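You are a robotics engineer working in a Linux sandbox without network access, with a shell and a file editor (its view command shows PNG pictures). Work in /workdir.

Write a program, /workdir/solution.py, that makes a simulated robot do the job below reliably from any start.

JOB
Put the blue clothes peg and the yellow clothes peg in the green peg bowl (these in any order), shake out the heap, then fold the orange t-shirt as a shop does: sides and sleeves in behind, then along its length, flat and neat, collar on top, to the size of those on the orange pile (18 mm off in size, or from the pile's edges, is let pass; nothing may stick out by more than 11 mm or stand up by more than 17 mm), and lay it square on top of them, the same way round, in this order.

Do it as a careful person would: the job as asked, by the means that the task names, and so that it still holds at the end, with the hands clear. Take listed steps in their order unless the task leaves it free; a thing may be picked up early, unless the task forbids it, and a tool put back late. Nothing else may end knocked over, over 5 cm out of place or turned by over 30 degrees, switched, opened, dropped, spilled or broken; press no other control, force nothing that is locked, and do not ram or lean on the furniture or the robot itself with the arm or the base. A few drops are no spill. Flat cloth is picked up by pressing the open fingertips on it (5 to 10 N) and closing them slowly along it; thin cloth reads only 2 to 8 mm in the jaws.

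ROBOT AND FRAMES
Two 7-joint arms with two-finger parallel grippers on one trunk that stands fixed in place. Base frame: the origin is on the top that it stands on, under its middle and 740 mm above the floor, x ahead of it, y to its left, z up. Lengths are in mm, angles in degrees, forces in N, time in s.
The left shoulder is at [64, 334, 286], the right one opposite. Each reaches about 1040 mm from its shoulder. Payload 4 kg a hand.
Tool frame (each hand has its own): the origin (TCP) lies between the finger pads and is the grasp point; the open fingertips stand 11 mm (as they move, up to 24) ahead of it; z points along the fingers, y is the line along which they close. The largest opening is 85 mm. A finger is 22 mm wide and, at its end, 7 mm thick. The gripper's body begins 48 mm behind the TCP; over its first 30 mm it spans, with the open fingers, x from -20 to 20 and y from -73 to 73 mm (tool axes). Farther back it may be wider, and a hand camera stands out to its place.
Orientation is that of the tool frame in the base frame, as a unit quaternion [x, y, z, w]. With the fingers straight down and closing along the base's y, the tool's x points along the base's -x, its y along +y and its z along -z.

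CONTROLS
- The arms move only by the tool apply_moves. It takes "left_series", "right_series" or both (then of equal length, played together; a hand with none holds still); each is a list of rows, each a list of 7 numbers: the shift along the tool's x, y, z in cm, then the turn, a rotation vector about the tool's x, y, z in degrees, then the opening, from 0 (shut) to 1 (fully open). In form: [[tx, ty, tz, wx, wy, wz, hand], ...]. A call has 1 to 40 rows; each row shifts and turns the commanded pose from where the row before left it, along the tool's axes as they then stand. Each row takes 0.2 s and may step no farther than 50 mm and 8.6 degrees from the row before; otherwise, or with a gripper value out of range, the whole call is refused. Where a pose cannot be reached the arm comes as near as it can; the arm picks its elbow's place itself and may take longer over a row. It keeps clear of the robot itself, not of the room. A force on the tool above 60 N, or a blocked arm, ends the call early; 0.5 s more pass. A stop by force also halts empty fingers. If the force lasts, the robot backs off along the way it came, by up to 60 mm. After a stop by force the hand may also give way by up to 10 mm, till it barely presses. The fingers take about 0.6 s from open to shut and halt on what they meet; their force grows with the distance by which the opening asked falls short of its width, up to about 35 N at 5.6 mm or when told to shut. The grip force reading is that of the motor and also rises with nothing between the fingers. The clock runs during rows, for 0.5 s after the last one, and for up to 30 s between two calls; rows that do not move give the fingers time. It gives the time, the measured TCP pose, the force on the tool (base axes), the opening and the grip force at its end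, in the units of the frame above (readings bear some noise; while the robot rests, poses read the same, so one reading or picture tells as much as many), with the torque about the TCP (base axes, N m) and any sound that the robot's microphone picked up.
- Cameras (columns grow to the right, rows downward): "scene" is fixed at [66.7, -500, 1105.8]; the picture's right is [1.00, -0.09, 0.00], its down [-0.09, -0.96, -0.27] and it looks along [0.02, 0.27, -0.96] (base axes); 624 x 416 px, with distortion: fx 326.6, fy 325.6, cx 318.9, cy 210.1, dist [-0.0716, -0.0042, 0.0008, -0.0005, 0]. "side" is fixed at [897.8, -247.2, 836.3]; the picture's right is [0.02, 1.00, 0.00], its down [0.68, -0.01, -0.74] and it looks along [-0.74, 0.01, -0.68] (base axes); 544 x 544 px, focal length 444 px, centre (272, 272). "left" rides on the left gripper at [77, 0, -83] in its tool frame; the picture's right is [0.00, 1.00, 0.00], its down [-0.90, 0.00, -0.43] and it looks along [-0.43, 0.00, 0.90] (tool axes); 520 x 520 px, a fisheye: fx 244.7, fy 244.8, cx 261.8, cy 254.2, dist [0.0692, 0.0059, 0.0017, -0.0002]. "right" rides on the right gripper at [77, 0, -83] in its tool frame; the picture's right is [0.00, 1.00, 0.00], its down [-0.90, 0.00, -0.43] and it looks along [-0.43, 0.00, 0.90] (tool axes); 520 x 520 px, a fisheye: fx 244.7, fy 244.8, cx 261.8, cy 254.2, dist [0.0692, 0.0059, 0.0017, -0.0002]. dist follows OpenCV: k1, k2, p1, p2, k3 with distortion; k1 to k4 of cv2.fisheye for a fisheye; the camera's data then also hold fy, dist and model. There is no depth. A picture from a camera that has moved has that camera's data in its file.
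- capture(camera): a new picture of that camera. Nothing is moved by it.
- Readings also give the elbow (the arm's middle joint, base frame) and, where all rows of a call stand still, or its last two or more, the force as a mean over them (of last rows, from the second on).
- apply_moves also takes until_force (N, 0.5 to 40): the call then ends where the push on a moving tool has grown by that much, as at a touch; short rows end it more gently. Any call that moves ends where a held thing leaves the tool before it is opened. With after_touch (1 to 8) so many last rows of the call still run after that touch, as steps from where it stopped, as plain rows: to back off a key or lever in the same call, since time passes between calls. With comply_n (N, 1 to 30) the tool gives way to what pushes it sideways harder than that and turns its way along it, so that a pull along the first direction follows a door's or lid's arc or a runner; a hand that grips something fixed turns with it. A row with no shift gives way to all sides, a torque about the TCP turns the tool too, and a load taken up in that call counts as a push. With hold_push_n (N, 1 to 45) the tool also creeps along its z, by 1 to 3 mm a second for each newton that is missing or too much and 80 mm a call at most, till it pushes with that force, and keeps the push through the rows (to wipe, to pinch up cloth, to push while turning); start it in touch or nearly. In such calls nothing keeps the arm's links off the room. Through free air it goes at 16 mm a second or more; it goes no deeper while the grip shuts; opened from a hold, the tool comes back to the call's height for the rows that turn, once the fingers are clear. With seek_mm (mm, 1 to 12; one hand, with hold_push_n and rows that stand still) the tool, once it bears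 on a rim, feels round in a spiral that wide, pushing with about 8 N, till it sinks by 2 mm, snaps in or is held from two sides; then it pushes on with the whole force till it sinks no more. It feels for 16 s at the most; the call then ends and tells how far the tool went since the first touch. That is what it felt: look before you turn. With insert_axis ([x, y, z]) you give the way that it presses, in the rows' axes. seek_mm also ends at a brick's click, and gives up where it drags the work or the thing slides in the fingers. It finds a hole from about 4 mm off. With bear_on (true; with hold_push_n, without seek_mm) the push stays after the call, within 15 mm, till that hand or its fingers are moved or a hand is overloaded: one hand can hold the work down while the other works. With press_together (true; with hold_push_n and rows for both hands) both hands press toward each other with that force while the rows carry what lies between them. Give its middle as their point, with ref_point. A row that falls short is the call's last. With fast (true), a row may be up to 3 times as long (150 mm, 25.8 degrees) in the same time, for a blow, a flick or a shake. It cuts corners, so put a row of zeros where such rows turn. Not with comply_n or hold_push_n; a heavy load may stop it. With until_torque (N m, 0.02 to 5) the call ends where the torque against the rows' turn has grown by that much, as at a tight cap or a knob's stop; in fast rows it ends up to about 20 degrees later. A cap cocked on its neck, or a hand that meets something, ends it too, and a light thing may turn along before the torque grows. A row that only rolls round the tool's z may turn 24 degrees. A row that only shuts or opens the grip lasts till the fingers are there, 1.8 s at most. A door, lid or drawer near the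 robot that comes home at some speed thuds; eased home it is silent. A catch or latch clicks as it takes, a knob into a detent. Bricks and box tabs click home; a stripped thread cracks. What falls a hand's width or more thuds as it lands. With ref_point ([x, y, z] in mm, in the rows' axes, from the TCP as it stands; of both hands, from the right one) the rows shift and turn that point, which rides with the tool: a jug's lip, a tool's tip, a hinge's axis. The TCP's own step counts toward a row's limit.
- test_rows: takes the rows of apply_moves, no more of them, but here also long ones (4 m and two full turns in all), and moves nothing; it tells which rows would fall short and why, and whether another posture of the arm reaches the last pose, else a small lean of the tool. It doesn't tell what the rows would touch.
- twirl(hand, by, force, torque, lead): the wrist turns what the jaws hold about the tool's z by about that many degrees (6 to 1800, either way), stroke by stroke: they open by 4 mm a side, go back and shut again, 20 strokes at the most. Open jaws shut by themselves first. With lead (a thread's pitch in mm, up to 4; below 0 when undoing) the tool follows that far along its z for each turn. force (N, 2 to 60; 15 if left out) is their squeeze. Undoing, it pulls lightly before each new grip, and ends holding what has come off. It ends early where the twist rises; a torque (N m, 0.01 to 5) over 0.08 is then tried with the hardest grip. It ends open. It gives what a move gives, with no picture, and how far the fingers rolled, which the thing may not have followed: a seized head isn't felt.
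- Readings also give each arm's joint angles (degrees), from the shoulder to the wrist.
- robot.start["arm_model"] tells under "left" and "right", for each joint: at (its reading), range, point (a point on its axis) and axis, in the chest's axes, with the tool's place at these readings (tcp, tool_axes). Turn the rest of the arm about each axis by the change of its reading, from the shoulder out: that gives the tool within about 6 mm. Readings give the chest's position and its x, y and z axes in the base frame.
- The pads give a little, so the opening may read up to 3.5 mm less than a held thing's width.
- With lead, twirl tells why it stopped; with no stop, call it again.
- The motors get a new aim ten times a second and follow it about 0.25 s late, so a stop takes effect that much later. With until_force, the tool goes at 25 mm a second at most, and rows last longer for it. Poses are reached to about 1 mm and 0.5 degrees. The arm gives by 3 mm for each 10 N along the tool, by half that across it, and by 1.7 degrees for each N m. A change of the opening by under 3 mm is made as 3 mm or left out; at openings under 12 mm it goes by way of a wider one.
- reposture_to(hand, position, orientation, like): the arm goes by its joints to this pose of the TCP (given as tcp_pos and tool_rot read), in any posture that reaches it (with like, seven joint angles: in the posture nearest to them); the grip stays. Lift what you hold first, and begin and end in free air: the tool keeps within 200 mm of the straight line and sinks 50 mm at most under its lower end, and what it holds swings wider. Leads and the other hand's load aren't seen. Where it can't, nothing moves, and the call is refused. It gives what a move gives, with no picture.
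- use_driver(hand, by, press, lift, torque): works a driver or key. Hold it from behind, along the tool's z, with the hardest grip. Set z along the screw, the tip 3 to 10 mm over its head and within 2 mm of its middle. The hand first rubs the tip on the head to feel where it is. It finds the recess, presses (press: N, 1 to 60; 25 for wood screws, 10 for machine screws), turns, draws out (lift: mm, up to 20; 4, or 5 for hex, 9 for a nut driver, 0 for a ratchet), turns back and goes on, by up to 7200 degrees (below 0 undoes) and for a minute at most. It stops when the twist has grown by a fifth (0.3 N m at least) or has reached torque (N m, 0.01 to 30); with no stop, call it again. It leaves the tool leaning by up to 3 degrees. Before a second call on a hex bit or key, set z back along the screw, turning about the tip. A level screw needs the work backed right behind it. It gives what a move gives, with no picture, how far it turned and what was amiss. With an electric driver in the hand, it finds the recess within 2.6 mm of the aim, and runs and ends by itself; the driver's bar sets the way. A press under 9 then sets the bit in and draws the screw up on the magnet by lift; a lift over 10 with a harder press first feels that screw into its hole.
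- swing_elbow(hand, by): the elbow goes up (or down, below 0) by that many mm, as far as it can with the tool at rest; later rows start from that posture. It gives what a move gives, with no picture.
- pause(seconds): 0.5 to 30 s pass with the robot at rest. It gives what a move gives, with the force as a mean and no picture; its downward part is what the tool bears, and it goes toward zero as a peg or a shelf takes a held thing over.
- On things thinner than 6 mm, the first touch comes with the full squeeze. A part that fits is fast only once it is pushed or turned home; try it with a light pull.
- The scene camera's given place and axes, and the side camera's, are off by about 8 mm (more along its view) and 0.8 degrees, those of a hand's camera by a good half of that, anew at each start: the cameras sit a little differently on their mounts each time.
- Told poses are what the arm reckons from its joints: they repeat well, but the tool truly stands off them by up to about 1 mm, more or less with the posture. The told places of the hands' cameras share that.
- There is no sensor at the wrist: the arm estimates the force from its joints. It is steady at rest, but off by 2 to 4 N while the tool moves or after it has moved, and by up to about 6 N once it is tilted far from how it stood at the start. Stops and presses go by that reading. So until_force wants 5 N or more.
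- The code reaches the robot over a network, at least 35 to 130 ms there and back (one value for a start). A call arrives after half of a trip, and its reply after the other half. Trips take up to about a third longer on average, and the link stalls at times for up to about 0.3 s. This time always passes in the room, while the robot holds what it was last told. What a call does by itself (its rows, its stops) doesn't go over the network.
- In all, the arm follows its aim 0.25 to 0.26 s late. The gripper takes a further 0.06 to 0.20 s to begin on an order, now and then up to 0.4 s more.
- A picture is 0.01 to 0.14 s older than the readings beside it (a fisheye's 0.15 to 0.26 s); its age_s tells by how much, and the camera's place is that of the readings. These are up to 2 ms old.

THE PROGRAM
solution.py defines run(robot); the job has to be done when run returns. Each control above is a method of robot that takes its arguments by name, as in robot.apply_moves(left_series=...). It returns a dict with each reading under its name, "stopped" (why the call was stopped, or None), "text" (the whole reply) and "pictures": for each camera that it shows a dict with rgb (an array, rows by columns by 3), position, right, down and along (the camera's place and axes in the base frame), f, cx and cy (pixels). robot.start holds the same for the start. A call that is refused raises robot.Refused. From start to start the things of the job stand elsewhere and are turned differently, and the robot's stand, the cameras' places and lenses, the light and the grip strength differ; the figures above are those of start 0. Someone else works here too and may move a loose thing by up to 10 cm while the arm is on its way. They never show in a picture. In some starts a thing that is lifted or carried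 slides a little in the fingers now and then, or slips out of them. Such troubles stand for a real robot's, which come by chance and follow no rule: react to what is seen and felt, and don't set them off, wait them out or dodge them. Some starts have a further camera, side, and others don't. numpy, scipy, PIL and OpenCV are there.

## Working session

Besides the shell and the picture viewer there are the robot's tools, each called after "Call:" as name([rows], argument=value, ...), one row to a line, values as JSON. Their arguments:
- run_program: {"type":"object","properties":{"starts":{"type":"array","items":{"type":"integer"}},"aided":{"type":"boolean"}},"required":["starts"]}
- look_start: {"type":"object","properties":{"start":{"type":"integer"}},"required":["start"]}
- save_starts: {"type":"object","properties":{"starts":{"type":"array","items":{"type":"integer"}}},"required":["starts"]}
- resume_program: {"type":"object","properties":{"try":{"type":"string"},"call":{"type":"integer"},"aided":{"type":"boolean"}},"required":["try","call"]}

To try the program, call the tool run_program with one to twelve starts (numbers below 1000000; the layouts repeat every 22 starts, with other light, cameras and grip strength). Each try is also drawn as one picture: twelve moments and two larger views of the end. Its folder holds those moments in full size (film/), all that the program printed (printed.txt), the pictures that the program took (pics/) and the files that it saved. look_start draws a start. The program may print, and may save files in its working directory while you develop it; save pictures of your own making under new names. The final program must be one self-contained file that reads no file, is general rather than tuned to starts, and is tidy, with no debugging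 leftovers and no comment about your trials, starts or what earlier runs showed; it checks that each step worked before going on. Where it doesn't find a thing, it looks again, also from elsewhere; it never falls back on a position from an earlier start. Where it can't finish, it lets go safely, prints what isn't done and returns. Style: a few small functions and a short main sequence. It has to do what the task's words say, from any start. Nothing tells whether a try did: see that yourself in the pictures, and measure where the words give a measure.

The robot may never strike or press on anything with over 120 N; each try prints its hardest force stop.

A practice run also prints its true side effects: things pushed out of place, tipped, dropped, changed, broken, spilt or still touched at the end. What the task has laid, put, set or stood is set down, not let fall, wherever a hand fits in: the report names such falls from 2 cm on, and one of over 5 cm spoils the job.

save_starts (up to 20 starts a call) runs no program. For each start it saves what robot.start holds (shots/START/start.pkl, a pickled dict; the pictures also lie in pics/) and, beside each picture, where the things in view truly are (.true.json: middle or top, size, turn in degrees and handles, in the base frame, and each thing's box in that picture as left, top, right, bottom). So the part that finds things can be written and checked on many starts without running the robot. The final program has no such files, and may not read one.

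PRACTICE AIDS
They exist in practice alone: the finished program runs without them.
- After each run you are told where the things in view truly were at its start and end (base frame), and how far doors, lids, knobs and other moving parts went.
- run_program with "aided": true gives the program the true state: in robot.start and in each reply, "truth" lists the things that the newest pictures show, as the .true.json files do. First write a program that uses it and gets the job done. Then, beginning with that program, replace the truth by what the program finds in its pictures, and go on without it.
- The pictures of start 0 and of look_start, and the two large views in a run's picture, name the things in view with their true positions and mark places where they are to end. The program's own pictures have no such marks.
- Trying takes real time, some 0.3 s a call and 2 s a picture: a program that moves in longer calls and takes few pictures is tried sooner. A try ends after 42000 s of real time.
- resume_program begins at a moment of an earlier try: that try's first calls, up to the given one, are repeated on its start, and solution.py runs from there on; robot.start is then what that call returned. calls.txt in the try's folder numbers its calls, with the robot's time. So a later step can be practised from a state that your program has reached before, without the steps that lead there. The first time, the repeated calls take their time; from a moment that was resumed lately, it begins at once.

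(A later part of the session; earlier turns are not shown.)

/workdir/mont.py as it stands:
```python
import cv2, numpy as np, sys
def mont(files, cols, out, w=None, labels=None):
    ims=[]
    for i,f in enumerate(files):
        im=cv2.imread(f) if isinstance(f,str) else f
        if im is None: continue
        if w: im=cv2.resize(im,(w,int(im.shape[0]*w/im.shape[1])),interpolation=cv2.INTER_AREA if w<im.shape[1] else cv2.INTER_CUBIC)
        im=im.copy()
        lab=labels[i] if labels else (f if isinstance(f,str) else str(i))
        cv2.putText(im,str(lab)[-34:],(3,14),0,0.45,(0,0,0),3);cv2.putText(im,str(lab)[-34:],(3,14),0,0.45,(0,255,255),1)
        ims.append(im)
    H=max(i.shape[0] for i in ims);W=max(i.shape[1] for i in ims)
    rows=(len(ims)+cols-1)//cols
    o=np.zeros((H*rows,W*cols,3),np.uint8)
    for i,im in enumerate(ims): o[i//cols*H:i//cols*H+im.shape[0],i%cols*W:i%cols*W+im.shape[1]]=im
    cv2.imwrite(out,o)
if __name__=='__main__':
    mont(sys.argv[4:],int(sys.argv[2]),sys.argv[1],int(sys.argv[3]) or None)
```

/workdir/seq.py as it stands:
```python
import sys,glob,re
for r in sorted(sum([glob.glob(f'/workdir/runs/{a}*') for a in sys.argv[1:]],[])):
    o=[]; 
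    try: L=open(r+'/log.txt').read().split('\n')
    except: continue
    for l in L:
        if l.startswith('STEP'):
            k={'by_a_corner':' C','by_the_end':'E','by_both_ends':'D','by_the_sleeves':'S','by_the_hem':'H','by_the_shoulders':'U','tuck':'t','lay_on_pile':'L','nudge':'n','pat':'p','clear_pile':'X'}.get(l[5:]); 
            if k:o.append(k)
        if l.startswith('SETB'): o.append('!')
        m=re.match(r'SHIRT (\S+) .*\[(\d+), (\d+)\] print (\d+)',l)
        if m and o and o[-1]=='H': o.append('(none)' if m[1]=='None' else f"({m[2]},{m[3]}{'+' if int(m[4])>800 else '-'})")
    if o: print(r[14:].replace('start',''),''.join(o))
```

```bash
cd /workdir && python3 seq.py 07[89]; cat vz.py; for r in 38 44; do grep "SHIRT\|SETBACK" runs/079_start$r/log.txt | cat -n | cut -c1-110; done
```

```text
078_25  CDSH(469,352+)ttLnpp
078_26 ! CDSH(475,352+)ttLnp!X CEEDS CEEDSH!H! CEEDSH(480,351+)ttL
078_28 ! CDSH!H! CDSH(464,348-)H(460,346+)ttLnpn
078_31  CDSH(478,351+)ttLnnpn
078_36  CEEDS CEDS CEEDH(455,325-)H(454,325+) CEEDH(435,322+)H(432,325-) CEEDS C! CEEDS CEDS!
078_37  CDSH(457,349-)H(426,348+) CDSH(451,350+)H(444,351-) CEEDS CEDS! CDS! CDSH(none) CDS CDS CD!!
079_27 ! CDSH(471,349+)ttLnnppp
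079_32  CDSH(474,354+)ttLpp
079_33 ! CEDS CEDSH(473,346-)H(480,352+)ttLn
079_34  CEDSH(476,344-)H(480,342+)ttLppp
079_35  CDSH(476,352+)ttLppp
079_38  CDH(443,348+)t!X CEEDSH(475,343+)ttLnn
079_39  CDSH(483,348+)ttLn
079_41 ! CDSH(476,351+)ttL!X CDH(477,341+)ttLnppp
079_43  CDSH(473,352+)ttL
079_44  CEEDSH(462,346-)H(456,340+)t!X CEDSH(467,344-)H(475,348+)ttLppp!X CEEDSH(480,346+)ttLnppp
079_58  CEEDS CEEDS CEEDS CDS CEEDSH(473,317-)H(459,328+)ttL!X CEEDS CEEDSH(465,319-)H(453,313+)tt!X CEEDS CEEDS CEEDH(461,323-)H(461,329+)ttL!X CEEDS CDS CEEDSH(none) CEEDH(437,307+)U CEEDSH(466,318-)H(468,318+)t!
079_59  CEDS CEDS! CEED! CDS! CDS CEDS! CDH(458,344+)U!H(441,352+)U!H(439,354+) CEDS! CEDSH(409,343-)U!H(421,350+)U!!
import sys,glob,cv2,numpy as np
out,cols=sys.argv[1],int(sys.argv[2]); ims=[]
for a in sys.argv[3:]:
    r,_,s=a.partition(':')
    for k in s.split(','):
        f=f'/workdir/runs/{r}/v{int(k):02d}.png'; im=cv2.imread(f); m=np.load(f.replace('/v','/m')[:-3]+'npz')['mask'][::-1,::-1][110:480,150:830]
        y,x=np.argwhere(m).mean(0); im=cv2.resize(cv2.getRectSubPix(im,(310,260),(x,y)),None,fx=1.2,fy=1.2,interpolation=cv2.INTER_CUBIC).astype(np.float32)
        im=(im+1.5*(im-cv2.GaussianBlur(im,(0,0),8))).clip(0,255).astype(np.uint8)
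        cv2.putText(im,f'{r[9:]}.{k}',(2,12),0,.45,(0,0,0),3); cv2.putText(im,f'{r[9:]}.{k}',(2,12),0,.45,(255,255,255),1); ims.append(im)
ims+=[ims[0]*0]*(-len(ims)%cols)
cv2.imwrite(out,np.vstack([np.hstack(ims[i:i+cols]) for i in range(0,len(ims),cols)]))
     1	SHIRT None [16, -624, 0] ax-79.8 [215, 166] print 0.0 
     2	SHIRT None [351, -61, 0] ax-84.9 [492, 140] print 1000.0 [-17, -24]
     3	SHIRT 0 [303, -330, 0] ax-181.1 [344, 348] print 1020.0 [74, -3]
     4	SHIRT 90 [338, -38, 0] ax-89.5 [443, 348] print 4420.0 [66, 7]
     5	SHIRT None [328, -31, 0] ax-89.6 [442, 265] print 4992.0 [64, 48]
     6	SETBACK Folding anew: a side has not folded in neatly
     7	SHIRT None [328, -31, 0] ax-89.6 [442, 266] print 5108.0 [63, 48]
     8	SHIRT None [339, -92, 0] ax-89.5 [444, 139] print 0.0 
     9	SHIRT None [341, -109, 0] ax-96.4 [478, 162] print 0.0 
    10	SHIRT None [287, -111, 0] ax-95.2 [521, 97] print 0.0 
    11	SHIRT None [246, -252, 0] ax-73.1 [449, 225] print 0.0 
    12	SHIRT 3 [268, -330, 0] ax-171.3 [331, 323] print 0.0 
    13	SHIRT 90 [330, -64, 0] ax-91.5 [475, 343] print 4140.0 [86, 2]
    14	SHIRT None [314, -59, 0] ax-93.2 [488, 270] print 5016.0 [86, 43]
    15	SHIRT None [338, -61, 0] ax-93.4 [490, 202] print 5644.0 [86, -5]
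     1	SHIRT None [6, -692, 0] ax-91.3 [203, 174] print 0.0 
     2	SHIRT None [338, -104, 0] ax-88.3 [483, 136] print 5108.0 [58, 18]
     3	SHIRT None [312, -82, 0] ax-84.7 [453, 152] print 0.0 
     4	SHIRT None [328, -132, 0] ax-90.5 [533, 122] print 3364.0 [99, 1]
     5	SHIRT None [295, -213, 0] ax-54.3 [480, 276] print 2416.0 [130, -107]
     6	SHIRT 0 [282, -314, 0] ax-176.2 [340, 342] print 1244.0 [150, 0]
     7	SHIRT 90 [340, -70, 0] ax-89.1 [462, 346] print 0.0 
     8	SHIRT 90 [320, -56, 0] ax-91.7 [456, 340] print 3852.0 [85, -7]
     9	SHIRT None [311, -50, 0] ax-91.6 [461, 262] print 4072.0 [94, 34]
    10	SETBACK Folding anew: a side has not folded in neatly
    11	SHIRT None [312, -50, 0] ax-91.5 [460, 262] print 4316.0 [91, 33]
    12	SHIRT None [351, -100, 0] ax-87.7 [449, 111] print 12.0 [-29, -68]
    13	SHIRT None [307, -128, 0] ax-91.1 [546, 131] print 0.0 
    14	SHIRT None [296, -229, 0] ax-58.7 [489, 308] print 4300.0 [99, -101]
    15	SHIRT 0 [272, -331, 0] ax-173.3 [340, 340] print 1120.0 [149, 14]
    16	SHIRT 90 [340, -69, 0] ax-89.6 [467, 344] print 0.0 
    17	SHIRT 90 [321, -51, 0] ax-92.3 [475, 348] print 3972.0 [89, -1]
    18	SHIRT None [305, -49, 0] ax-93.1 [483, 266] print 4560.0 [92, 44]
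    19	SHIRT None [325, -53, 0] ax-92.5 [483, 204] print 4992.0 [93, -2]
    20	SETBACK Folding anew: the shirt does not lie neatly on the pile
    21	SHIRT None [347, -19, 0] ax-76.1 [341, 114] print 0.0 
    22	SHIRT None [329, -64, 0] ax-85.7 [438, 123] print 916.0 [-53, -20]
    23	SHIRT None [300, -69, 0] ax-94.0 [463, 112] print 0.0 
    24	SHIRT None [324, -99, 0] ax-87.2 [496, 113] print 20.0 [-21, -28]
    25	SHIRT None [262, -235, 0] ax-76.5 [426, 263] print 0.0 
    26	SHIRT 3 [279, -303, 0] ax-181.2 [309, 337] print 0.0 
    27	SHIRT 90 [323, -66, 0] ax-91.7 [480, 346] print 3680.0 [88, 2]
    28	SHIRT None [309, -64, 0] ax-92.3 [486, 262] print 4176.0 [90, 44]
    29	SHIRT None [322, -65, 0] ax-92.5 [492, 208] print 5168.0 [86, 2]
```

```bash
cd /workdir && grep "SHIRT" runs/079_start58/log.txt | cat -n | grep -v None | cut -c1-100; python3 vz.py /tmp/a.png 5 079_start38:3,4,5 079_start44:7,8,9 079_start58:25,26,27,28,41,42,43 079_start59:26,28,30,41 079_start43:5,6,7; n=$(grep -n "STEP tuck" runs/079_start38/log.txt | head -1 | cut -d: -f1); sed -n "$((n-8)),$((n+30))p" runs/079_start38/log.txt | grep -v "captu\|plan" | cut -c1-200
```

```text
    24	SHIRT 357 [225, -321, 0] ax178.6 [228, 340] print 724.0 [79, 17]
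    25	SHIRT 96 [258, -61, 0] ax-88.2 [473, 317] print 0.0 
    26	SHIRT 99 [259, -59, 0] ax-85.5 [459, 328] print 3920.0 [95, 24]
    39	SHIRT 354 [234, -326, 0] ax175.8 [237, 318] print 92.0 [108, 21]
    40	SHIRT 96 [257, -55, 0] ax-88.7 [465, 319] print 0.0 
    41	SHIRT 96 [265, -58, 0] ax-86.1 [453, 313] print 3876.0 [89, 41]
    58	SHIRT 357 [245, -323, 0] ax180.8 [265, 324] print 0.0 
    59	SHIRT 93 [251, -48, 0] ax-90.8 [461, 323] print 0.0 
    60	SHIRT 99 [257, -47, 0] ax-87.1 [461, 329] print 4072.0 [83, 26]
    76	SHIRT 183 [218, -358, 0] ax4.7 [237, 346] print 0.0 
    81	SHIRT 357 [235, -317, 0] ax170.2 [260, 328] print 0.0 
    82	SHIRT 93 [262, -50, 0] ax-87.0 [437, 307] print 4224.0 [55, 39]
    88	SHIRT 0 [227, -322, 0] ax-181.0 [234, 333] print 692.0 [96, 9]
    89	SHIRT 96 [259, -48, 0] ax-87.5 [466, 318] print 0.0 
    90	SHIRT 99 [263, -58, 0] ax-85.7 [468, 318] print 4264.0 [86, 28]
143 [260|1174] repos   R[300,-365,400] o50.5 F[1,-1,-1] q[-10,-5,-2,94,0,97,0]
144 [261|1174] apply   R[301,-365,400] o50.5 F[1,-1,-1] q[-10,-5,-2,94,0,97,0]
145 [263|1176] apply   L[286,58,400] o49.9 F[-2,1,-3] q[55,7,6,82,-1,93,1]
146 [264|1177] pause  
SHIRT 90 [338, -38, 0] ax-89.5 [443, 348] print 4420.0 [66, 7]
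STEP tuck
150 [268|1182] apply   R[435,-217,194] o40.3 F[1,0,0] q[11,19,-7,106,3,55,-110]
151 [272|1185] apply   L[432,156,193] o40.9 F[0,0,-1] q[51,23,35,104,-16,58,-99]
152 [274|1186] apply   L[432,156,92] o40.9 F[-1,1,-2] q[46,33,30,112,-24,41,-92] R[435,-217,93] o40.3 F[1,0,-2] q[13,29,-5,114,4,37,-110]
153 [275|1194] apply   L[431,156,32] o40.9 F[0,1,0] q[42,40,24,114,-29,33,-88] R[435,-216,32] o40.3 F[-1,-1,0] q[14,37,-4,117,5,27,-111]
      T [[490,148,6],[170,165,1],[160,-138,1],[506,-128,-21]] neck [350,-251,2] open 0.83 top 35.0 C[[512,-210],[496,169],[167,169],[144,-196]]
154 [275|1205] apply   L[431,156,29] o40.9 F[0,0,1] q[42,40,24,114,-30,32,-87] R[435,-216,28] o40.3 F[0,0,0] q[14,38,-3,117,5,26,-111]
      T [[489,148,6],[170,165,1],[160,-138,1],[506,-128,-21]] neck [350,-251,2] open 0.83 top 35.0 C[[512,-210],[494,169],[167,169],[144,-196]]
155 [276|1218] apply   L[431,156,27] o40.9 F[1,0,2] q[42,40,24,114,-30,32,-87] R[435,-216,26] o40.3 F[3,0,1] q[14,38,-3,117,5,26,-111]
      T [[489,148,6],[170,165,1],[160,-138,1],[506,-128,-21]] neck [350,-251,2] open 0.83 top 35.0 C[[512,-210],[493,170],[167,169],[144,-196]]
156 [277|1230] apply   L[431,156,27] o41.2 F[-1,1,5] q[42,40,24,114,-30,32,-87] R[435,-216,25] o40.3 F[2,-1,4] q[14,38,-3,117,5,26,-111]
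      T [[489,148,6],[170,165,1],[160,-138,1],[506,-128,-21]] neck [350,-251,2] open 0.83 top 35.0 C[[512,-210],[484,178],[167,169],[144,-196]]
157 [279|1263] apply   L[432,156,29] o4.3 F[1,0,3] q[42,40,24,114,-30,32,-87] R[436,-215,27] o3.2 F[2,0,4] q[14,38,-3,117,5,26,-111]
      T [[480,149,5],[177,164,1],[161,-139,1],[506,-128,-22]] neck [362,-251,2] open 0.8 top 33.0 C[[514,-202],[474,174],[178,170],[157,-200]]
158 [283|1324] apply   L[441,169,36] o4.3 F[-4,-8,10] q[40,40,26,113,-31,34,-84] R[445,-233,32] o3.2 F[-1,2,0] q[12,37,-3,116,4,27,-106]
      T [[398,166,6],[195,160,1],[162,-138,1],[294,-145,1]] neck [373,-254,2] open 0.64 top 32.0 C[[444,-262],[448,190],[196,172],[162,-190]]
159 [286|1351] apply   L[461,180,202] o49.6 F[-1,1,-2] q[47,25,37,100,-16,61,-95] R[464,-237,206] o49.9 F[1,0,-1] q[10,21,-4,101,2,58,-105]
      T [[394,176,10],[196,161,1],[163,-138,1],[296,-140,1]] neck [384,-241,2] open 0.65 top 37.0 C[[468,-225],[449,195],[196,175],[166,-189]]
160 [290|1353] apply   L[287,59,400] o49.6 F[0,0,-2] q[55,6,6,82,-1,93,1]
161 [292|1355] apply   R[301,-366,401] o49.9 F[1,-1,0] q[-11,-5,-2,94,0,97,1]
162 [293|1355] pause  
SHIRT None [328, -31, 0] ax-89.6 [442, 265] print 4992.0 [64, 48]
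SETBACK Folding anew: a side has not folded in neatly
166 [296|1359] apply   L[288,59,400] o49.6 F[0,1,-2] q[55,7,6,82,-1,93,2]
```

View /tmp/a.png

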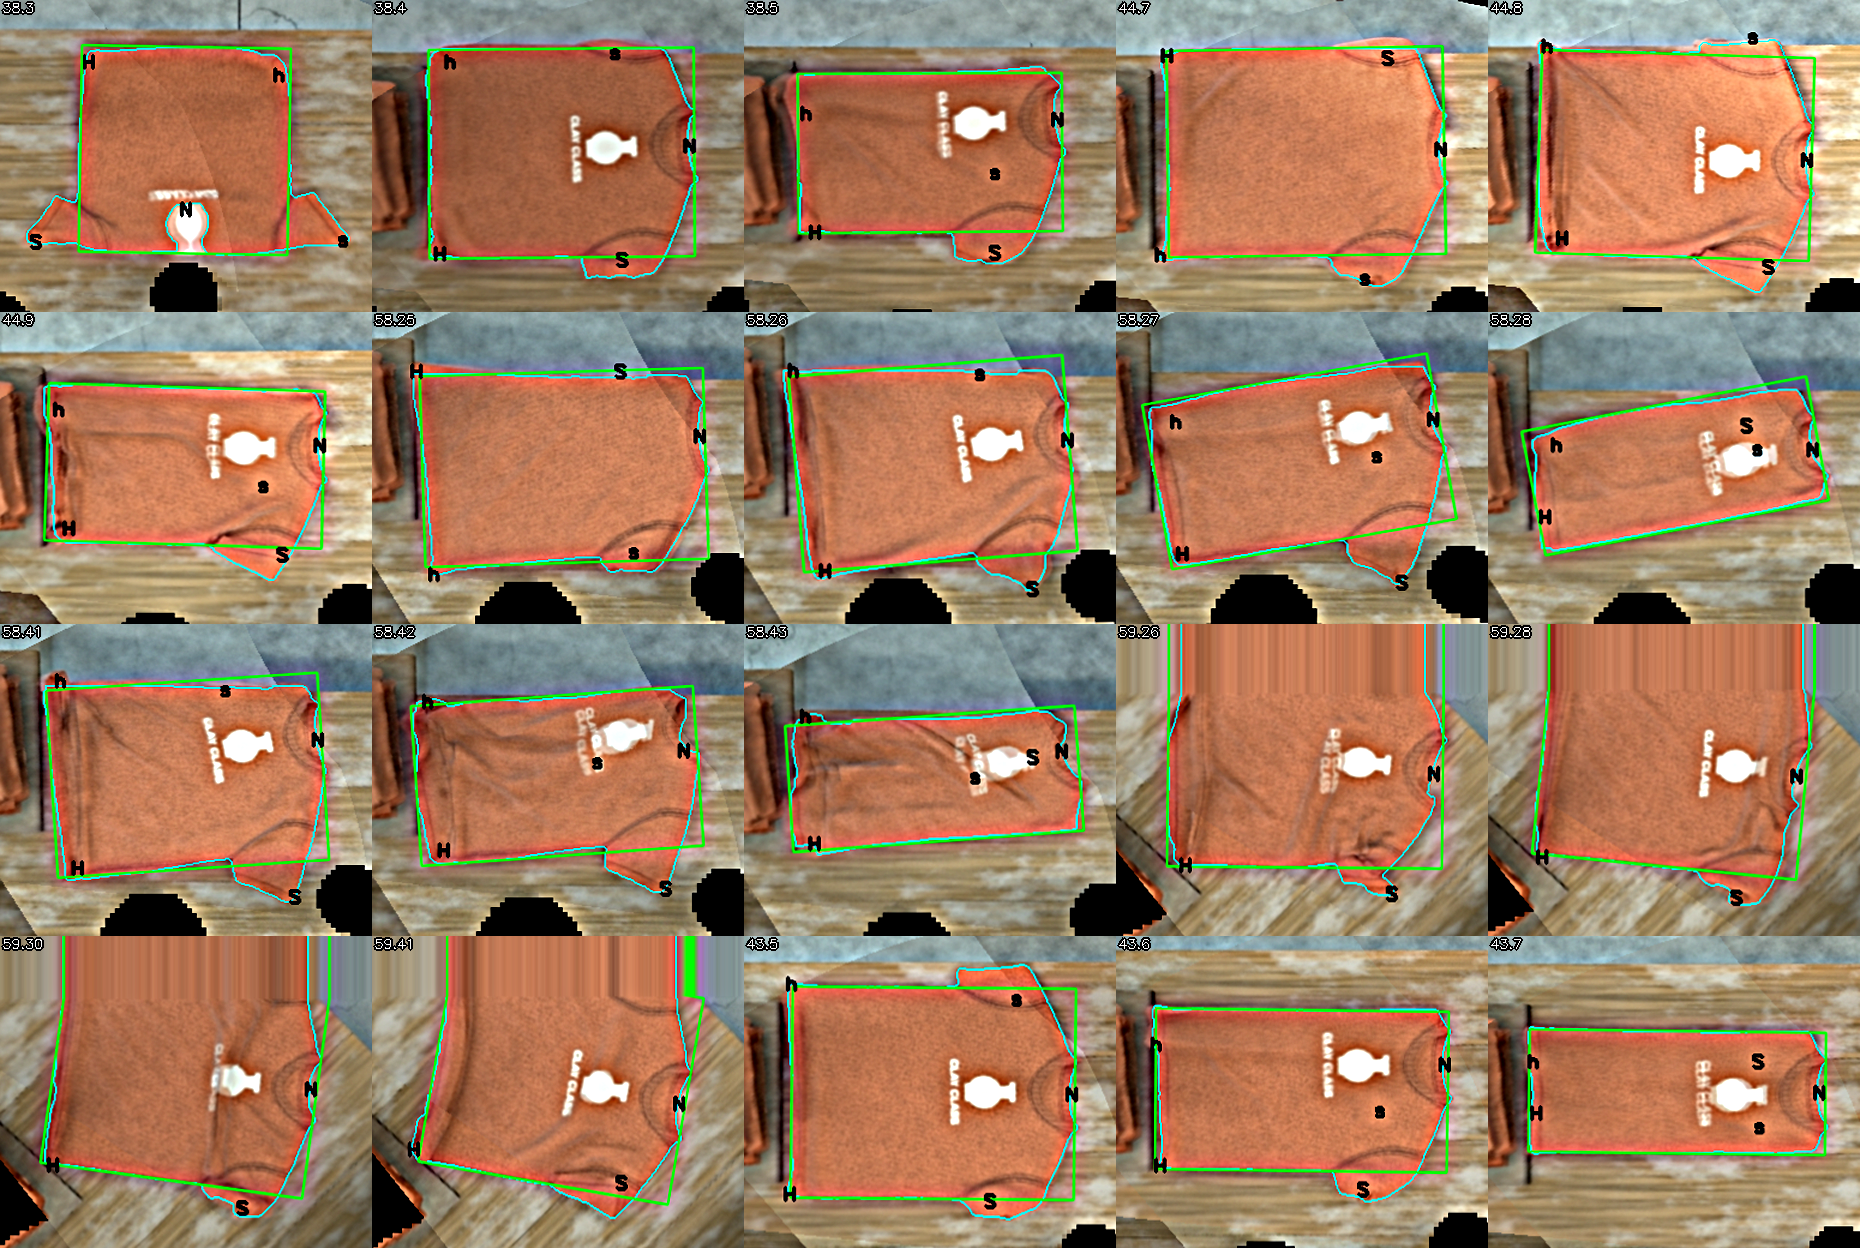

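```bash
cd /workdir && cat t29.py; ./py t29.py 079_start59 | tail -20; grep -n "SETBACK\|block\|force" runs/079_start59/log.txt | cut -c1-330; tail -40 runs/079_start59/log.txt | grep -v "plan\|captu" | cut -c1-260
```

```text
from off import *
import sys,re
for run in sys.argv[1:]:
    rig=Rig(Fake(int(run.split('start')[1])%22)); T=json.load(open(f'runs/{run}/table.json')); tb=Box(vec(*T[0]),T[1],vec(*T[2])); out=[]
    for l in open(f'runs/{run}/log.txt'):
        for h,q in re.findall(r'([LR])\[\S+\] o\S+ F\S+ q(\[\S+\])',l):
            h={'L':'left','R':'right'}[h]; p=rig.chain[h].place(np.radians([json.loads(q)]))[2][0]
            a=tb.local(p[3]); out.append((round(a[0]+tb.size[0]/2),round(a[1]),round(p[3,2]),h[0],l.split()[0],'BLOCK' if 'blocked' in l else ''))
    out.sort(); print(run,I(tb.size),'foot',[round(tb.local(rig.chain[h].foot)[0]+tb.size[0]/2) for h in HANDS],[o for o in out[:40:8]],[o for o in out if o[-1]])
079_start59 [815, 1280] foot [589, 117] [(78, -104, 705, 'r', '810', 'BLOCK'), (107, 21, 689, 'r', '751', ''), (123, -215, 690, 'r', '646', ''), (141, -261, 673, 'r', '632', ''), (149, -351, 621, 'r', '369', '')] [(78, -104, 705, 'r', '810', 'BLOCK'), (78, -104, 705, 'r', '811', 'BLOCK')]
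36:19 [42|42] apply  stopped in row 9 (left hand): the force on the tool changed by as much as was asked; the c L[204,247,37] o35.9 F[0,-1,-1] q[50,33,13,140,-1,27,-161]
50:29 [66|67] apply  stopped in row 8 (left hand): the force on the tool changed by as much as was asked; the c L[101,165,69] o15.6 F[1,0,-1] q[63,28,-23,138,20,36,-14]
74:40 [90|87] apply  stopped in row 12 (right hand): the force on the tool changed by as much as was asked; the R[239,299,35] o35.5 F[0,0,3] q[74,62,1,54,-1,64,-107]
84:47 [105|103] apply  stopped in row 13 (right hand): the force on the tool changed by as much as was asked; the R[129,169,59] o16.0 F[0,0,2] q[68,46,-24,93,24,46,-11]
203:109 [226|1032] apply  stopped in row 8 (right hand): the force on the tool changed by as much as was asked; the  L[655,-56,417] o6.2 F[0,-1,0] q[49,35,23,49,-2,66,-124] R[661,-601,420] o3.1 F[-1,3,-2] q[-22,38,21,35,-25,90,123]
240:129 [263|1384] apply  stopped in row 6 (right hand): the force on the tool changed by as much as was asked; the  L[654,-128,480] o5.5 F[1,-2,-1] q[37,34,-13,45,25,60,37] R[661,-524,491] o2.7 F[0,2,-1] q[-7,35,49,35,-44,97,-58]
351:187 [380|2048] apply  stopped in row 5 (right hand): the force on the tool changed by as much as was asked; the  L[654,-53,419] o3.5 F[1,-2,-1] q[50,37,26,44,-1,71,-124] R[661,-603,421] o5.5 F[1,0,-1] q[-21,37,18,38,-19,87,122]
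381:SETBACK Taking the shirt anew: a place is out of reach
520:274 [552|2814] apply  stopped in row 9 (right hand): the force on the tool changed by as much as was asked; the  L[658,-57,416] o0.0 F[2,0,0] q[49,36,24,48,-3,67,-124] R[662,-598,419] o7.0 F[0,0,-2] q[-23,38,16,36,-21,89,122]
528:SETBACK Taking the shirt anew: the shirt is not in the jaws
606:317 [648|3286] apply  stopped in row 10 (right hand): the force on the tool changed by as much as was asked; the L[656,-33,420] o5.1 F[1,-4,-1] q[45,34,25,50,-11,68,-118] R[662,-622,421] o3.5 F[0,1,-1] q[-24,42,27,29,-32,94,125]
638:SETBACK Taking the shirt anew: a place is out of reach
701:365 [747|3647] apply  stopped in row 12 (right hand): the force on the tool changed by as much as was asked; the L[659,-30,420] o3.9 F[1,-2,0] q[44,34,24,49,-11,68,-117] R[662,-628,421] o2.0 F[1,4,-1] q[-28,42,13,27,-22,94,122]
739:386 [791|3865] apply  stopped in row 8 (right hand): the force on the tool changed by as much as was asked; the  L[655,-57,484] o4.3 F[0,-3,-1] q[32,31,-12,47,19,65,46] R[658,-595,490] o3.5 F[1,3,-1] q[-26,33,13,34,-24,88,122]
855:447 [915|4451] apply  stopped in row 11 (left hand): the force on the tool changed by as much as was asked; the  L[657,-45,416] o3.9 F[0,-2,-2] q[49,34,25,50,-4,66,-122] R[661,-614,420] o3.5 F[1,2,-2] q[-24,40,21,32,-27,92,124]
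887:SETBACK Taking the shirt anew: a place is out of reach
952:495 [1010|4962] apply  stopped in row 6 (left hand): the force on the tool changed by as much as was asked; the c L[657,-58,417] o3.5 F[1,-2,-1] q[45,36,23,45,-9,70,-121] R[661,-598,420] o4.3 F[0,1,0] q[-24,38,15,36,-21,89,122]
1006:518 [1066|5248] apply  stopped in row 5 (right hand): the force on the tool changed by as much as was asked; the  L[636,-340,521] o4.7 F[-3,0,-1] q[43,45,4,36,-41,38,-3] R[328,-301,533] o2.0 F[2,-3,0] q[-41,-20,-37,80,0,96,-10]
1038:SETBACK Taking the shirt anew: a place is out of reach
1081:549 [1126|5497] apply  stopped in row 6 (right hand): the force on the tool changed by as much as was asked; the  L[649,-344,520] o4.3 F[-2,0,-2] q[31,54,-53,27,26,40,-26] R[319,-300,537] o3.5 F[2,-1,-1] q[126,23,148,78,-10,104,5]
1113:SETBACK Taking the shirt anew: a place is out of reach
1157:581 [1181|5739] apply  stopped in row 4 (right hand): the force on the tool changed by as much as was asked; the  L[651,-340,520] o3.9 F[-3,0,-2] q[27,54,-56,34,24,32,-25] R[318,-296,536] o3.9 F[3,-1,0] q[130,27,145,81,-4,98,-1]
1271:641 [1305|6470] apply  stopped in row 8 (right hand): the force on the tool changed by as much as was asked; the  L[656,-61,420] o4.3 F[1,-3,-3] q[52,37,33,47,-11,68,-120] R[662,-595,419] o3.5 F[-1,3,-1] q[-30,38,-3,36,-8,88,-64]
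1303:SETBACK Taking the shirt anew: a place is out of reach
1410:708 [1437|7129] apply  stopped in row 9 (right hand): the force on the tool changed by as much as was asked; the  L[656,-44,418] o8.6 F[0,-2,-1] q[47,35,29,48,-14,69,-118] R[660,-610,421] o3.5 F[0,1,1] q[-24,39,18,34,-24,90,123]
1447:728 [1472|7315] apply  stopped in row 9 (right hand): the force on the tool changed by as much as was asked; the  L[656,-94,484] o2.7 F[2,-1,-3] q[40,32,-4,47,20,61,42] R[659,-559,491] o3.5 F[1,-1,0] q[-9,35,48,34,-40,95,-56]
1500:752 [1521|7492] apply  stopped in row 4 (right hand): the force on the tool changed by as much as was asked; the  L[640,-341,520] o3.9 F[-2,-2,-1] q[31,50,-42,33,14,36,-25] R[324,-302,532] o3.9 F[3,0,-1] q[-42,-17,-36,77,-3,101,-8]
1532:SETBACK Taking the shirt anew: a place is out of reach
1576:784 [1589|7712] apply  stopped in row 5 (left hand): the force on the tool changed by as much as was asked; the c L[647,-344,518] o3.5 F[-3,0,-2] q[26,64,-98,34,-104,-43,140] R[320,-298,537] o3.9 F[3,0,0] q[-53,-25,-42,78,-4,98,-4]
1609:SETBACK Taking the shirt anew: a place is out of reach
1628:810 [1642|7868] repos  stopped (right hand): the arm was blocked (upper arm on something outside); the commanded  R[454,-398,441] o49.9 F[0,1,0] q[41,-6,66,92,-22,76,51]
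1629:811 [1643|7868] apply  stopped in row 2 (right hand): the arm was blocked (upper arm on something outside); the c R[453,-393,437] o49.9 F[0,0,1] q[41,-6,65,92,-20,75,50]
1632:SETBACK Not done: the shirt is not folded neatly on the pile (stopped in row 2 (right hand): the arm was blocked (upper arm on something outside); the commanded pose is now the measured one).
SHIRT 78 [498, -266, 0] ax-99.9 [421, 350] print 3388.0 [64, -3]
STEP by_the_shoulders
SETBACK Taking the shirt anew: a place is out of reach
798 [1626|7857] apply   L[398,-95,399] o49.5 F[1,-2,-1] q[52,25,0,58,0,88,0]
799 [1628|7858] apply   R[384,-555,399] o49.9 F[1,0,2] q[4,16,54,77,-13,96,14]
800 [1629|7858] apply   L[399,-95,400] o49.5 F[2,-2,0] q[51,25,0,58,0,87,0]
801 [1629|7858] apply   R[384,-555,400] o49.9 F[0,0,1] q[4,16,54,76,-12,96,14]
802 [1630|7859] pause  
SHIRT 78 [498, -266, 0] ax-99.9 [421, 350] print 3260.0 [65, -4]
806 [1633|7862] apply   L[399,-95,400] o49.5 F[2,-2,0] q[51,25,0,58,0,88,0]
807 [1634|7863] apply   R[384,-555,400] o49.9 F[0,0,1] q[4,16,54,76,-12,96,14]
808 [1637|7865] repos   L[288,247,400] o49.5 F[1,-3,-2] q[10,-8,-8,97,-1,94,2]
809 [1638|7865] apply   L[289,246,400] o49.5 F[0,-4,-1] q[10,-8,-8,96,-1,94,2]
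810 [1642|7868] repos  stopped (right hand): the arm was blocked (upper arm on something outside); the commanded  R[454,-398,441] o49.9 F[0,1,0] q[41,-6,66,92,-22,76,51]
811 [1643|7868] apply  stopped in row 2 (right hand): the arm was blocked (upper arm on something outside); the c R[453,-393,437] o49.9 F[0,0,1] q[41,-6,65,92,-20,75,50]
812 [1644|7869] apply   L[289,246,400] o49.5 F[0,-3,0] q[10,-8,-8,96,-1,94,2]
813 [1646|7870] apply   R[453,-393,437] o49.9 F[0,0,1] q[41,-6,65,92,-20,75,50]
SETBACK Not done: the shirt is not folded neatly on the pile (stopped in row 2 (right hand): the arm was blocked (upper arm on something outside); the commanded pose is now the measured one).
   TRUE blue clothes peg [113, 169, 26] -98.0 0
   TRUE green peg bowl [119, 167, 32] 137.0 0
   TRUE yellow clothes peg [131, 168, 28] -96.0 73
   TRUE folded orange t-shirt [307, 106, 43] 132.0 0
   TRUE shirt board [265, 141, 6] 137.0 0
```

```bash
cd /workdir && python3 vz.py /tmp/a.png 5 079_start58:60,61,62,76,77,82,83,89,90,91; python3 mont.py /tmp/b.png 3 350 runs/079_start58/end?.png; python3 -c "
import cv2,numpy as np
a=cv2.imread('/tmp/a.png'); b=cv2.imread('/tmp/b.png'); b=np.pad(b,((0,0),(0,a.shape[1]-b.shape[1]),(0,0))); cv2.imwrite('/tmp/a.png',np.vstack([a,b]))"
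```

```text
[ WARN:0@0.140] global loadsave.cpp:275 findDecoder imread_('/workdir/runs/079_start58/v91.png'): can't open/read file: check file path/integrity
Traceback (most recent call last):
  File "/workdir/vz.py", line 6, in <module>
    f=f'/workdir/runs/{r}/v{int(k):02d}.png'; im=cv2.imread(f); m=np.load(f.replace('/v','/m')[:-3]+'npz')['mask'][::-1,::-1][110:480,150:830]
                                                                  ~~~~~~~^^^^^^^^^^^^^^^^^^^^^^^^^^^^^^^^^
FileNotFoundError: [Errno 2] No such file or directory: '/workdir/runs/079_start58/m91.npz'
```

View /tmp/a.png

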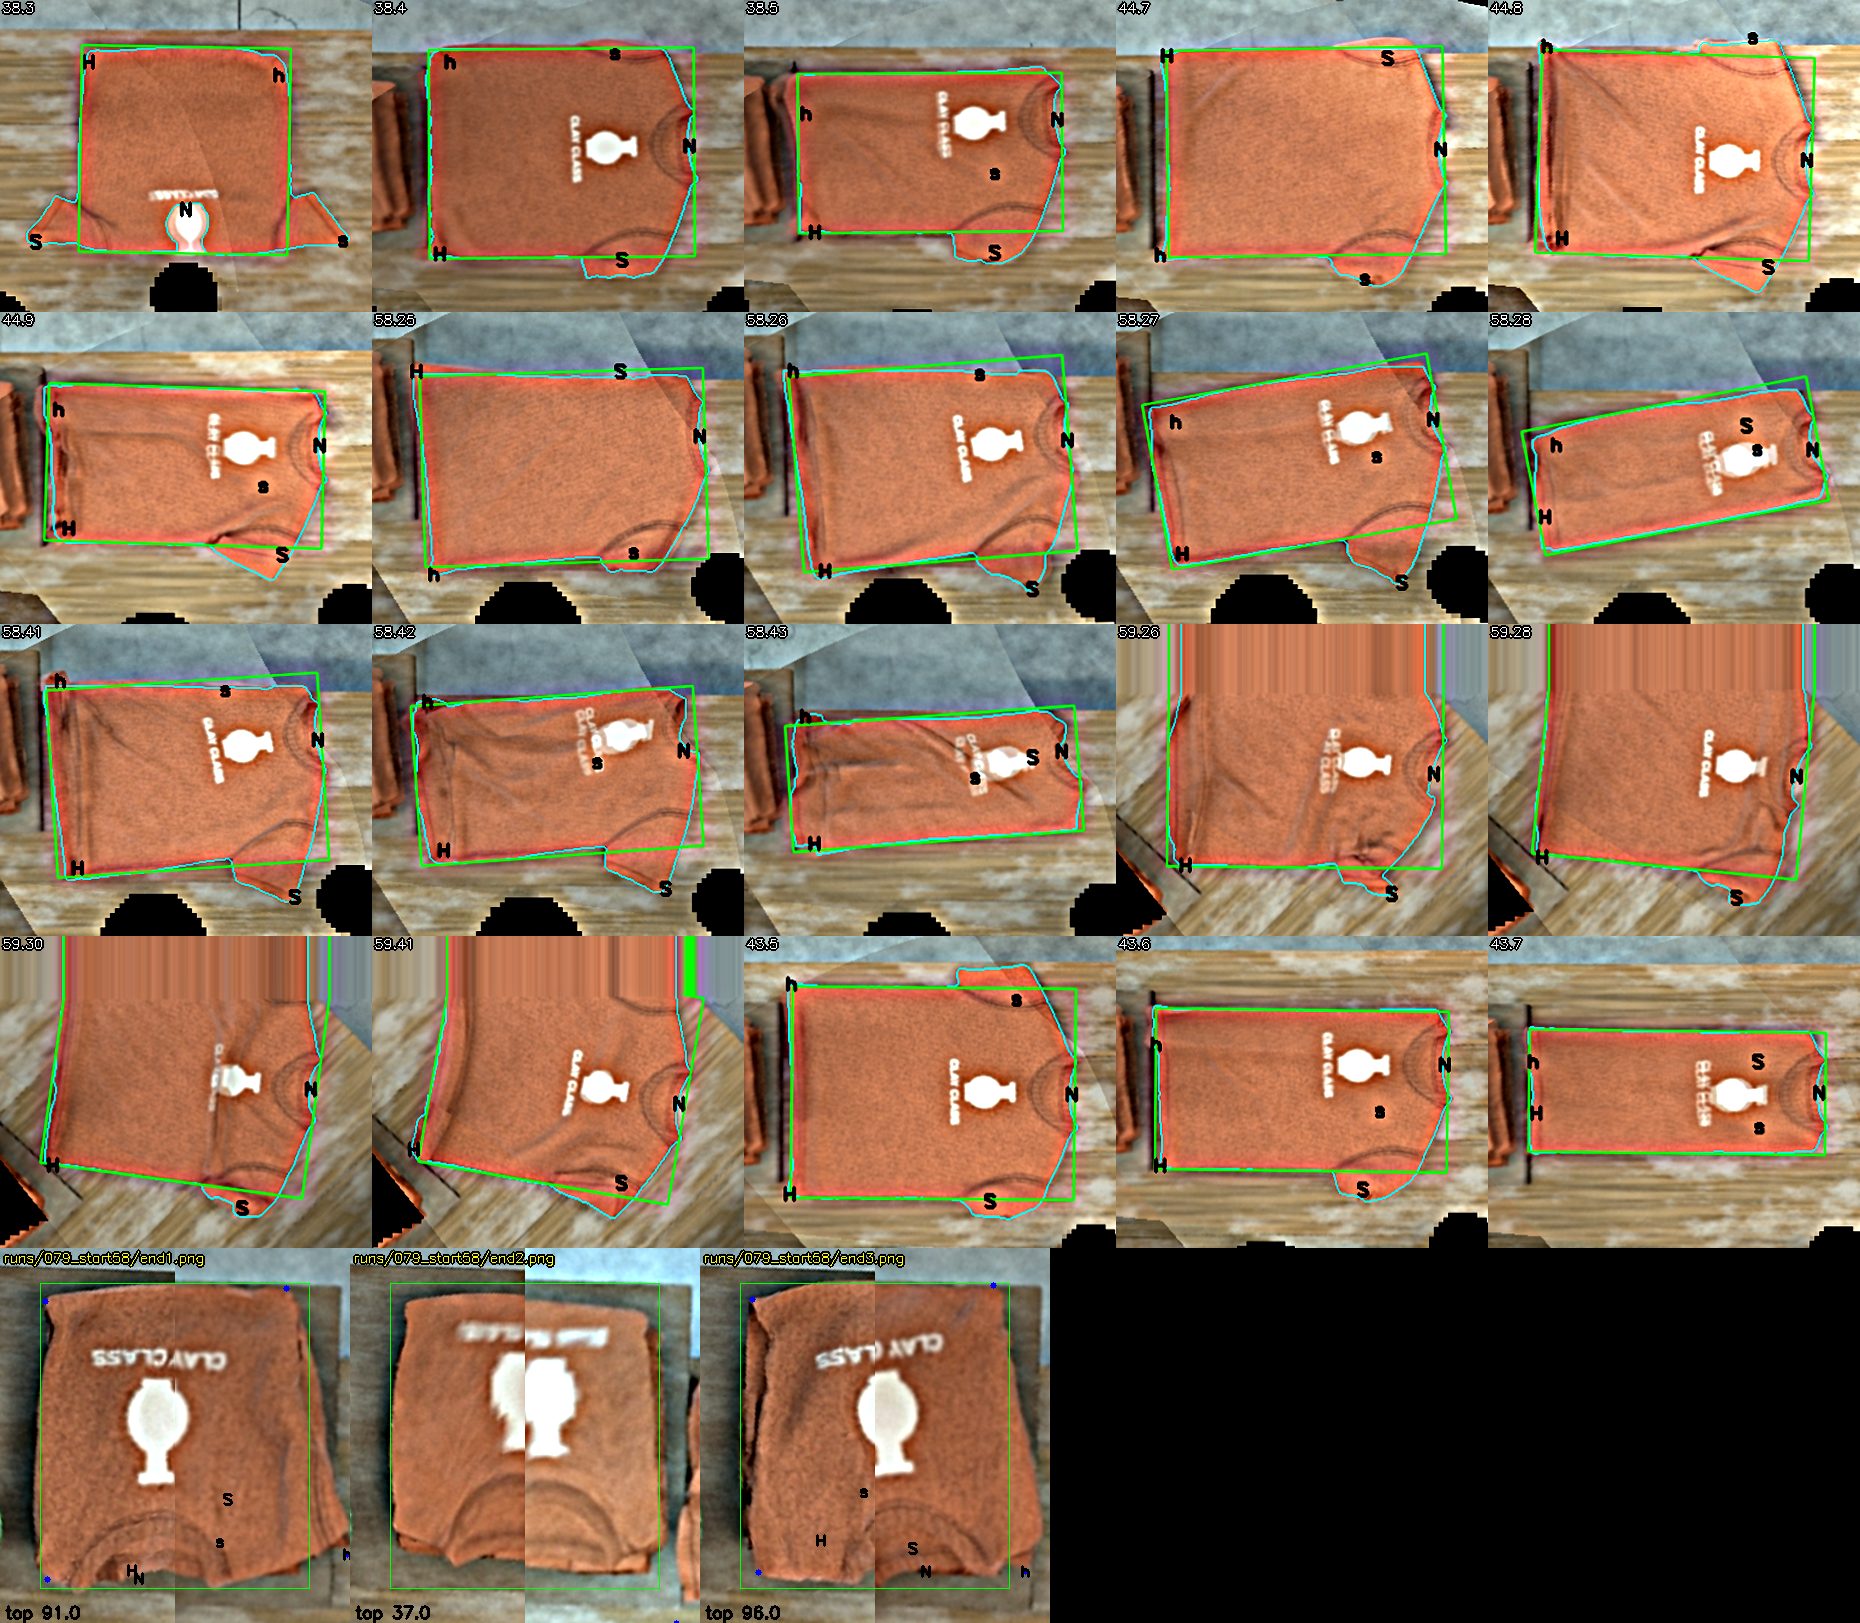

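```bash
cd /workdir && grep -n "^81[01]\|^80[6-9]" runs/079_start59/calls.txt runs/079_start59/texts.txt | cut -c1-420; grep -B3 -A3 "blocked" runs/078_start37/log.txt | grep -v "plan\|  T" | cut -c1-260; python3 vz.py /tmp/a.png 5 079_start58:60,61,62,76,77,82,83,89,90;  tail -62 runs/079_start58/log.txt | head -34| grep -v "plan\|captu" | cut -c1-220; cat t31.py
```

```text
runs/079_start59/calls.txt:806:806 1634.2 s apply_moves
runs/079_start59/calls.txt:807:807 1636.9 s reposture_to
runs/079_start59/calls.txt:808:808 1637.7 s apply_moves
runs/079_start59/calls.txt:809:809 1642.2 s reposture_to
runs/079_start59/calls.txt:810:810 1643.1 s apply_moves
runs/079_start59/calls.txt:811:811 1644.5 s apply_moves
runs/079_start59/texts.txt:805:806 apply_moves ["left joints allow a turn about the tool's z of: [190.0, -190.0]"]
runs/079_start59/texts.txt:806:807 apply_moves ["right joints allow a turn about the tool's z of: [220.0, -170.0]"]
runs/079_start59/texts.txt:807:808 reposture_to []
runs/079_start59/texts.txt:808:809 apply_moves ["left joints allow a turn about the tool's z of: [180.0, -180.0]"]
runs/079_start59/texts.txt:809:810 reposture_to ['the right upper arm leant on something, up to 44 N', 'hardest press of base, trunk or arm so far: 43 N', 'stops so far: 1', 'stopped (right hand): the arm was blocked (upper arm on something outside); the commanded pose is now the measured one']
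runs/079_start59/texts.txt:810:811 apply_moves ["right joints allow a turn about the tool's z of: [230.0, -210.0]", 'the right upper arm leant on something, up to 48 N', 'hardest press of base, trunk or arm so far: 43 N', 'stops so far: 2', 'stopped in row 2 (right hand): the arm was blocked (upper arm on something outside); the commanded pose is now the measured one']
718 [1474|7335] apply   L[660,-36,351] o4.1 F[1,2,-4] q[41,38,15,51,-3,66,-122] R[664,-620,354] o2.9 F[1,3,-1] q[-36,42,-17,40,4,83,114]
719 [1477|7358] apply  stopped in row 10 (right hand): the arm was blocked (upper arm on something outside); the  L[408,-38,100] o4.1 F[-1,1,-3] q[54,37,10,96,-5,43,-134] R[412,-618,106] o2.9 F[1,2,0] q[-51,33,-15,104,9,42,122]
SETBACK Taking the shirt anew: stopped in row 10 (right hand): the arm was blocked (upper arm on something outside); the commanded pose is now the measured one
720 [1479|7374] apply  stopped in row 6 (right hand): the arm was blocked (upper arm on something outside); the c L[412,-41,184] o50.5 F[2,2,5] q[55,30,11,91,-4,54,-134]
721 [1483|7401] apply   L[369,414,400] o49.9 F[0,1,-1] q[9,0,24,89,0,91,0]
722 [1485|7416] repos  stopped (right hand): the arm was blocked (upper arm on something outside); the commanded  R[419,-610,110] o2.9 F[2,-2,-2] q[-48,32,-12,104,5,42,127]
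723 [1488|7445] apply   R[439,-573,647] o2.9 F[-1,2,-2] q[-18,8,-17,51,47,101,13]
--
735 [1512|7520] repos   L[288,247,400] o49.9 F[-1,1,-2] q[10,-8,-8,96,-1,94,2]
736 [1512|7521] apply   L[289,247,399] o49.9 F[0,1,-1] q[10,-8,-8,96,-1,94,2]
737 [1518|7524] repos  stopped (right hand): the arm was blocked; the commanded pose is now the measured one R[491,-174,437] o49.9 F[1,-3,-1] q[3,-7,-2,105,-31,47,-32]
738 [1520|7525] apply  stopped in row 5 (right hand): the arm was blocked (upper arm on something outside); the c R[432,-156,425] o49.9 F[2,-2,0] q[6,-8,-2,103,-26,58,-16]
739 [1521|7526] apply   L[289,247,399] o49.9 F[0,1,-2] q[10,-8,-8,96,-1,94,2]
740 [1522|7527] apply   R[432,-156,425] o49.9 F[0,-1,-1] q[6,-8,-2,104,-26,58,-16]
SETBACK Not done: the shirt is not folded neatly on the pile (stopped in row 5 (right hand): the arm was blocked (upper arm on something outside); the commanded pose is now the measured one).
      T [[458,-181,339],[100,-209,336],[133,-325,8],[477,-224,-18]] neck [318,-310,2] open 0.26 top 360.0 C[[508,-209],[504,-196],[100,-204],[136,-331]]
1918 [3709|18526] apply   L[104,140,34] o2.3 F[0,0,2] q[-110,-46,-135,140,-59,56,25] R[422,162,36] o3.3 F[1,-2,0] q[38,62,-35,66,35,62,110]
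      T [[431,162,8],[73,138,18],[54,-225,12],[428,-134,-154]] neck [325,-275,2] open 0.79 top 35.0 C[[437,163],[73,138],[48,-220],[384,-279]]
1919 [3713|18549] apply   L[92,136,212] o50.5 F[1,-2,-1] q[-14,-26,-67,129,-23,66,-44] R[422,164,212] o50.5 F[1,0,3] q[39,51,-39,53,30,84,115]
      T [[422,163,10],[79,135,6],[54,-225,12],[425,-134,-154]] neck [325,-275,2] open 0.81 top 27.0 C[[421,167],[80,143],[48,-220],[384,-279]]
1920 [3720|18553] repos   R[299,-368,400] o50.5 F[1,-1,-1] q[-6,-5,3,94,0,98,1]
1921 [3721|18553] apply   R[299,-367,400] o50.5 F[2,-2,0] q[-6,-4,3,94,0,98,0]
1922 [3725|18555] repos   L[228,66,400] o50.5 F[-1,-1,0] q[49,2,-8,88,0,93,0]
1923 [3726|18556] apply   L[227,67,400] o50.5 F[-1,-1,-1] q[50,1,-8,88,0,92,0]
1924 [3727|18557] pause  
SHIRT 99 [263, -58, 0] ax-85.7 [468, 318] print 4264.0 [86, 28]
STEP tuck
1928 [3732|18562] apply   R[410,-226,194] o40.3 F[1,-1,-2] q[12,16,-5,111,1,53,-98]
1929 [3734|18563] apply   L[345,160,192] o41.6 F[0,0,0] q[38,12,10,117,-3,52,53]
1930 [3736|18565] apply   L[345,159,94] o41.6 F[0,-1,1] q[36,24,7,125,-6,31,56] R[412,-226,94] o40.3 F[0,-2,0] q[14,27,-3,119,3,35,-100]
1931 [3738|18571] apply   L[346,160,31] o38.9 F[0,-1,2] q[35,33,5,128,-7,19,56] R[411,-227,31] o40.3 F[0,0,-1] q[15,35,-2,122,3,23,-100]
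      T [[421,164,10],[80,136,7],[54,-225,12],[425,-134,-154]] neck [325,-275,2] open 0.81 top 26.0 C[[420,167],[81,143],[48,-220],[384,-279]]
1932 [3738|18577] apply   L[346,159,28] o38.9 F[2,0,1] q[35,34,5,128,-7,18,56] R[411,-227,26] o40.3 F[1,0,0] q[15,36,-2,122,3,23,-100]
      T [[420,163,11],[80,136,7],[54,-225,12],[429,-134,-154]] neck [325,-275,2] open 0.81 top 26.0 C[[420,167],[81,143],[48,-220],[384,-279]]
1933 [3739|18583] apply   L[346,159,26] o38.9 F[-1,1,5] q[34,34,5,128,-7,18,56] R[411,-227,25] o40.3 F[1,1,3] q[15,36,-2,122,3,22,-100]
      T [[420,164,10],[80,136,7],[54,-225,12],[429,-135,-153]] neck [325,-275,2] open 0.81 top 25.0 C[[420,167],[81,143],[48,-220],[384,-279]]
1934 [3740|18596] apply   L[346,159,28] o3.6 F[-2,-2,6] q[34,34,4,128,-7,18,57] R[412,-227,26] o0.0 F[1,0,1] q[15,36,-2,122,3,23,-100]
      T [[405,154,9],[94,133,8],[66,-225,13],[422,-118,-172]] neck [344,-272,2] open 0.78 top 29.0 C[[416,165],[95,141],[58,-220],[403,-276]]
1935 [3744|18622] apply   L[346,159,228] o49.5 F[-1,-2,-1] q[36,9,6,113,-1,59,51]
      T [[416,155,4],[93,133,7],[66,-224,13],[418,-121,-173]] neck [344,-272,2] open 0.79 top 24.0 C[[424,169],[100,148],[58,-220],[403,-276]]
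1936 [3746|18636] apply   R[410,-228,230] o50.5 F[2,-1,0] q[14,13,-2,107,0,60,-97]
      T [[417,155,3],[93,133,7],[66,-225,13],[416,-123,-174]] neck [343,-274,2] open 0.79 top 23.0 C[[425,168],[100,148],[58,-220],[401,-278]]
import sys; A=sys.argv[1:]; sys.argv=sys.argv[:1]
exec(open('/workdir/t30.py').read())
EL=[]
_put=Mock.put
def put(s,h,q):
    _put(s,h,q)
    if W: EL.append((s.rig.chain[h].place(q)[2][0,3]-W[0][0])@W[0][1]+ELBOW)
Mock.put=put; W=[]
def t(name,f,*a):
    ROOMS.clear(); EL.clear()
    try: f(*a); print(name,'%.2f/%d'%(min(ROOMS,default=9),min(EL[1:],default=0)),end='; ')
    except Setback as x: print(name,'FAIL',ROOMS[-1:],x,end='; ')
for run in A:
    rig,e,bench,pile=setup(run); W[:]=rig.walls; print('==',run)
    see=lambda:e.look({"left": bench.point(150), "right": bench.point(520)})
    t('round',e.look_round); t('aside',rig.stand_aside,'right'); t('see',see); t('round',e.look_round)
    for d,k in ((0,0),(-3,15),(3,-15)):
        flat=Box(bench.point(205)+k*toward(bench.axis+90),bench.axis+180+d,vec(455,348))
        t('see',see); t('tuck',tuck,rig,flat,95,17); t('see',see); t('tuck',tuck,rig,flat._replace(size=vec(485,348)),-95,8); t('see',see)
        t('pile',e.look_at,pile.middle); t('lay',lay_on_pile,rig,flat._replace(size=vec(490,203)),pile); t('pile',e.look_at,pile.middle); print()
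```

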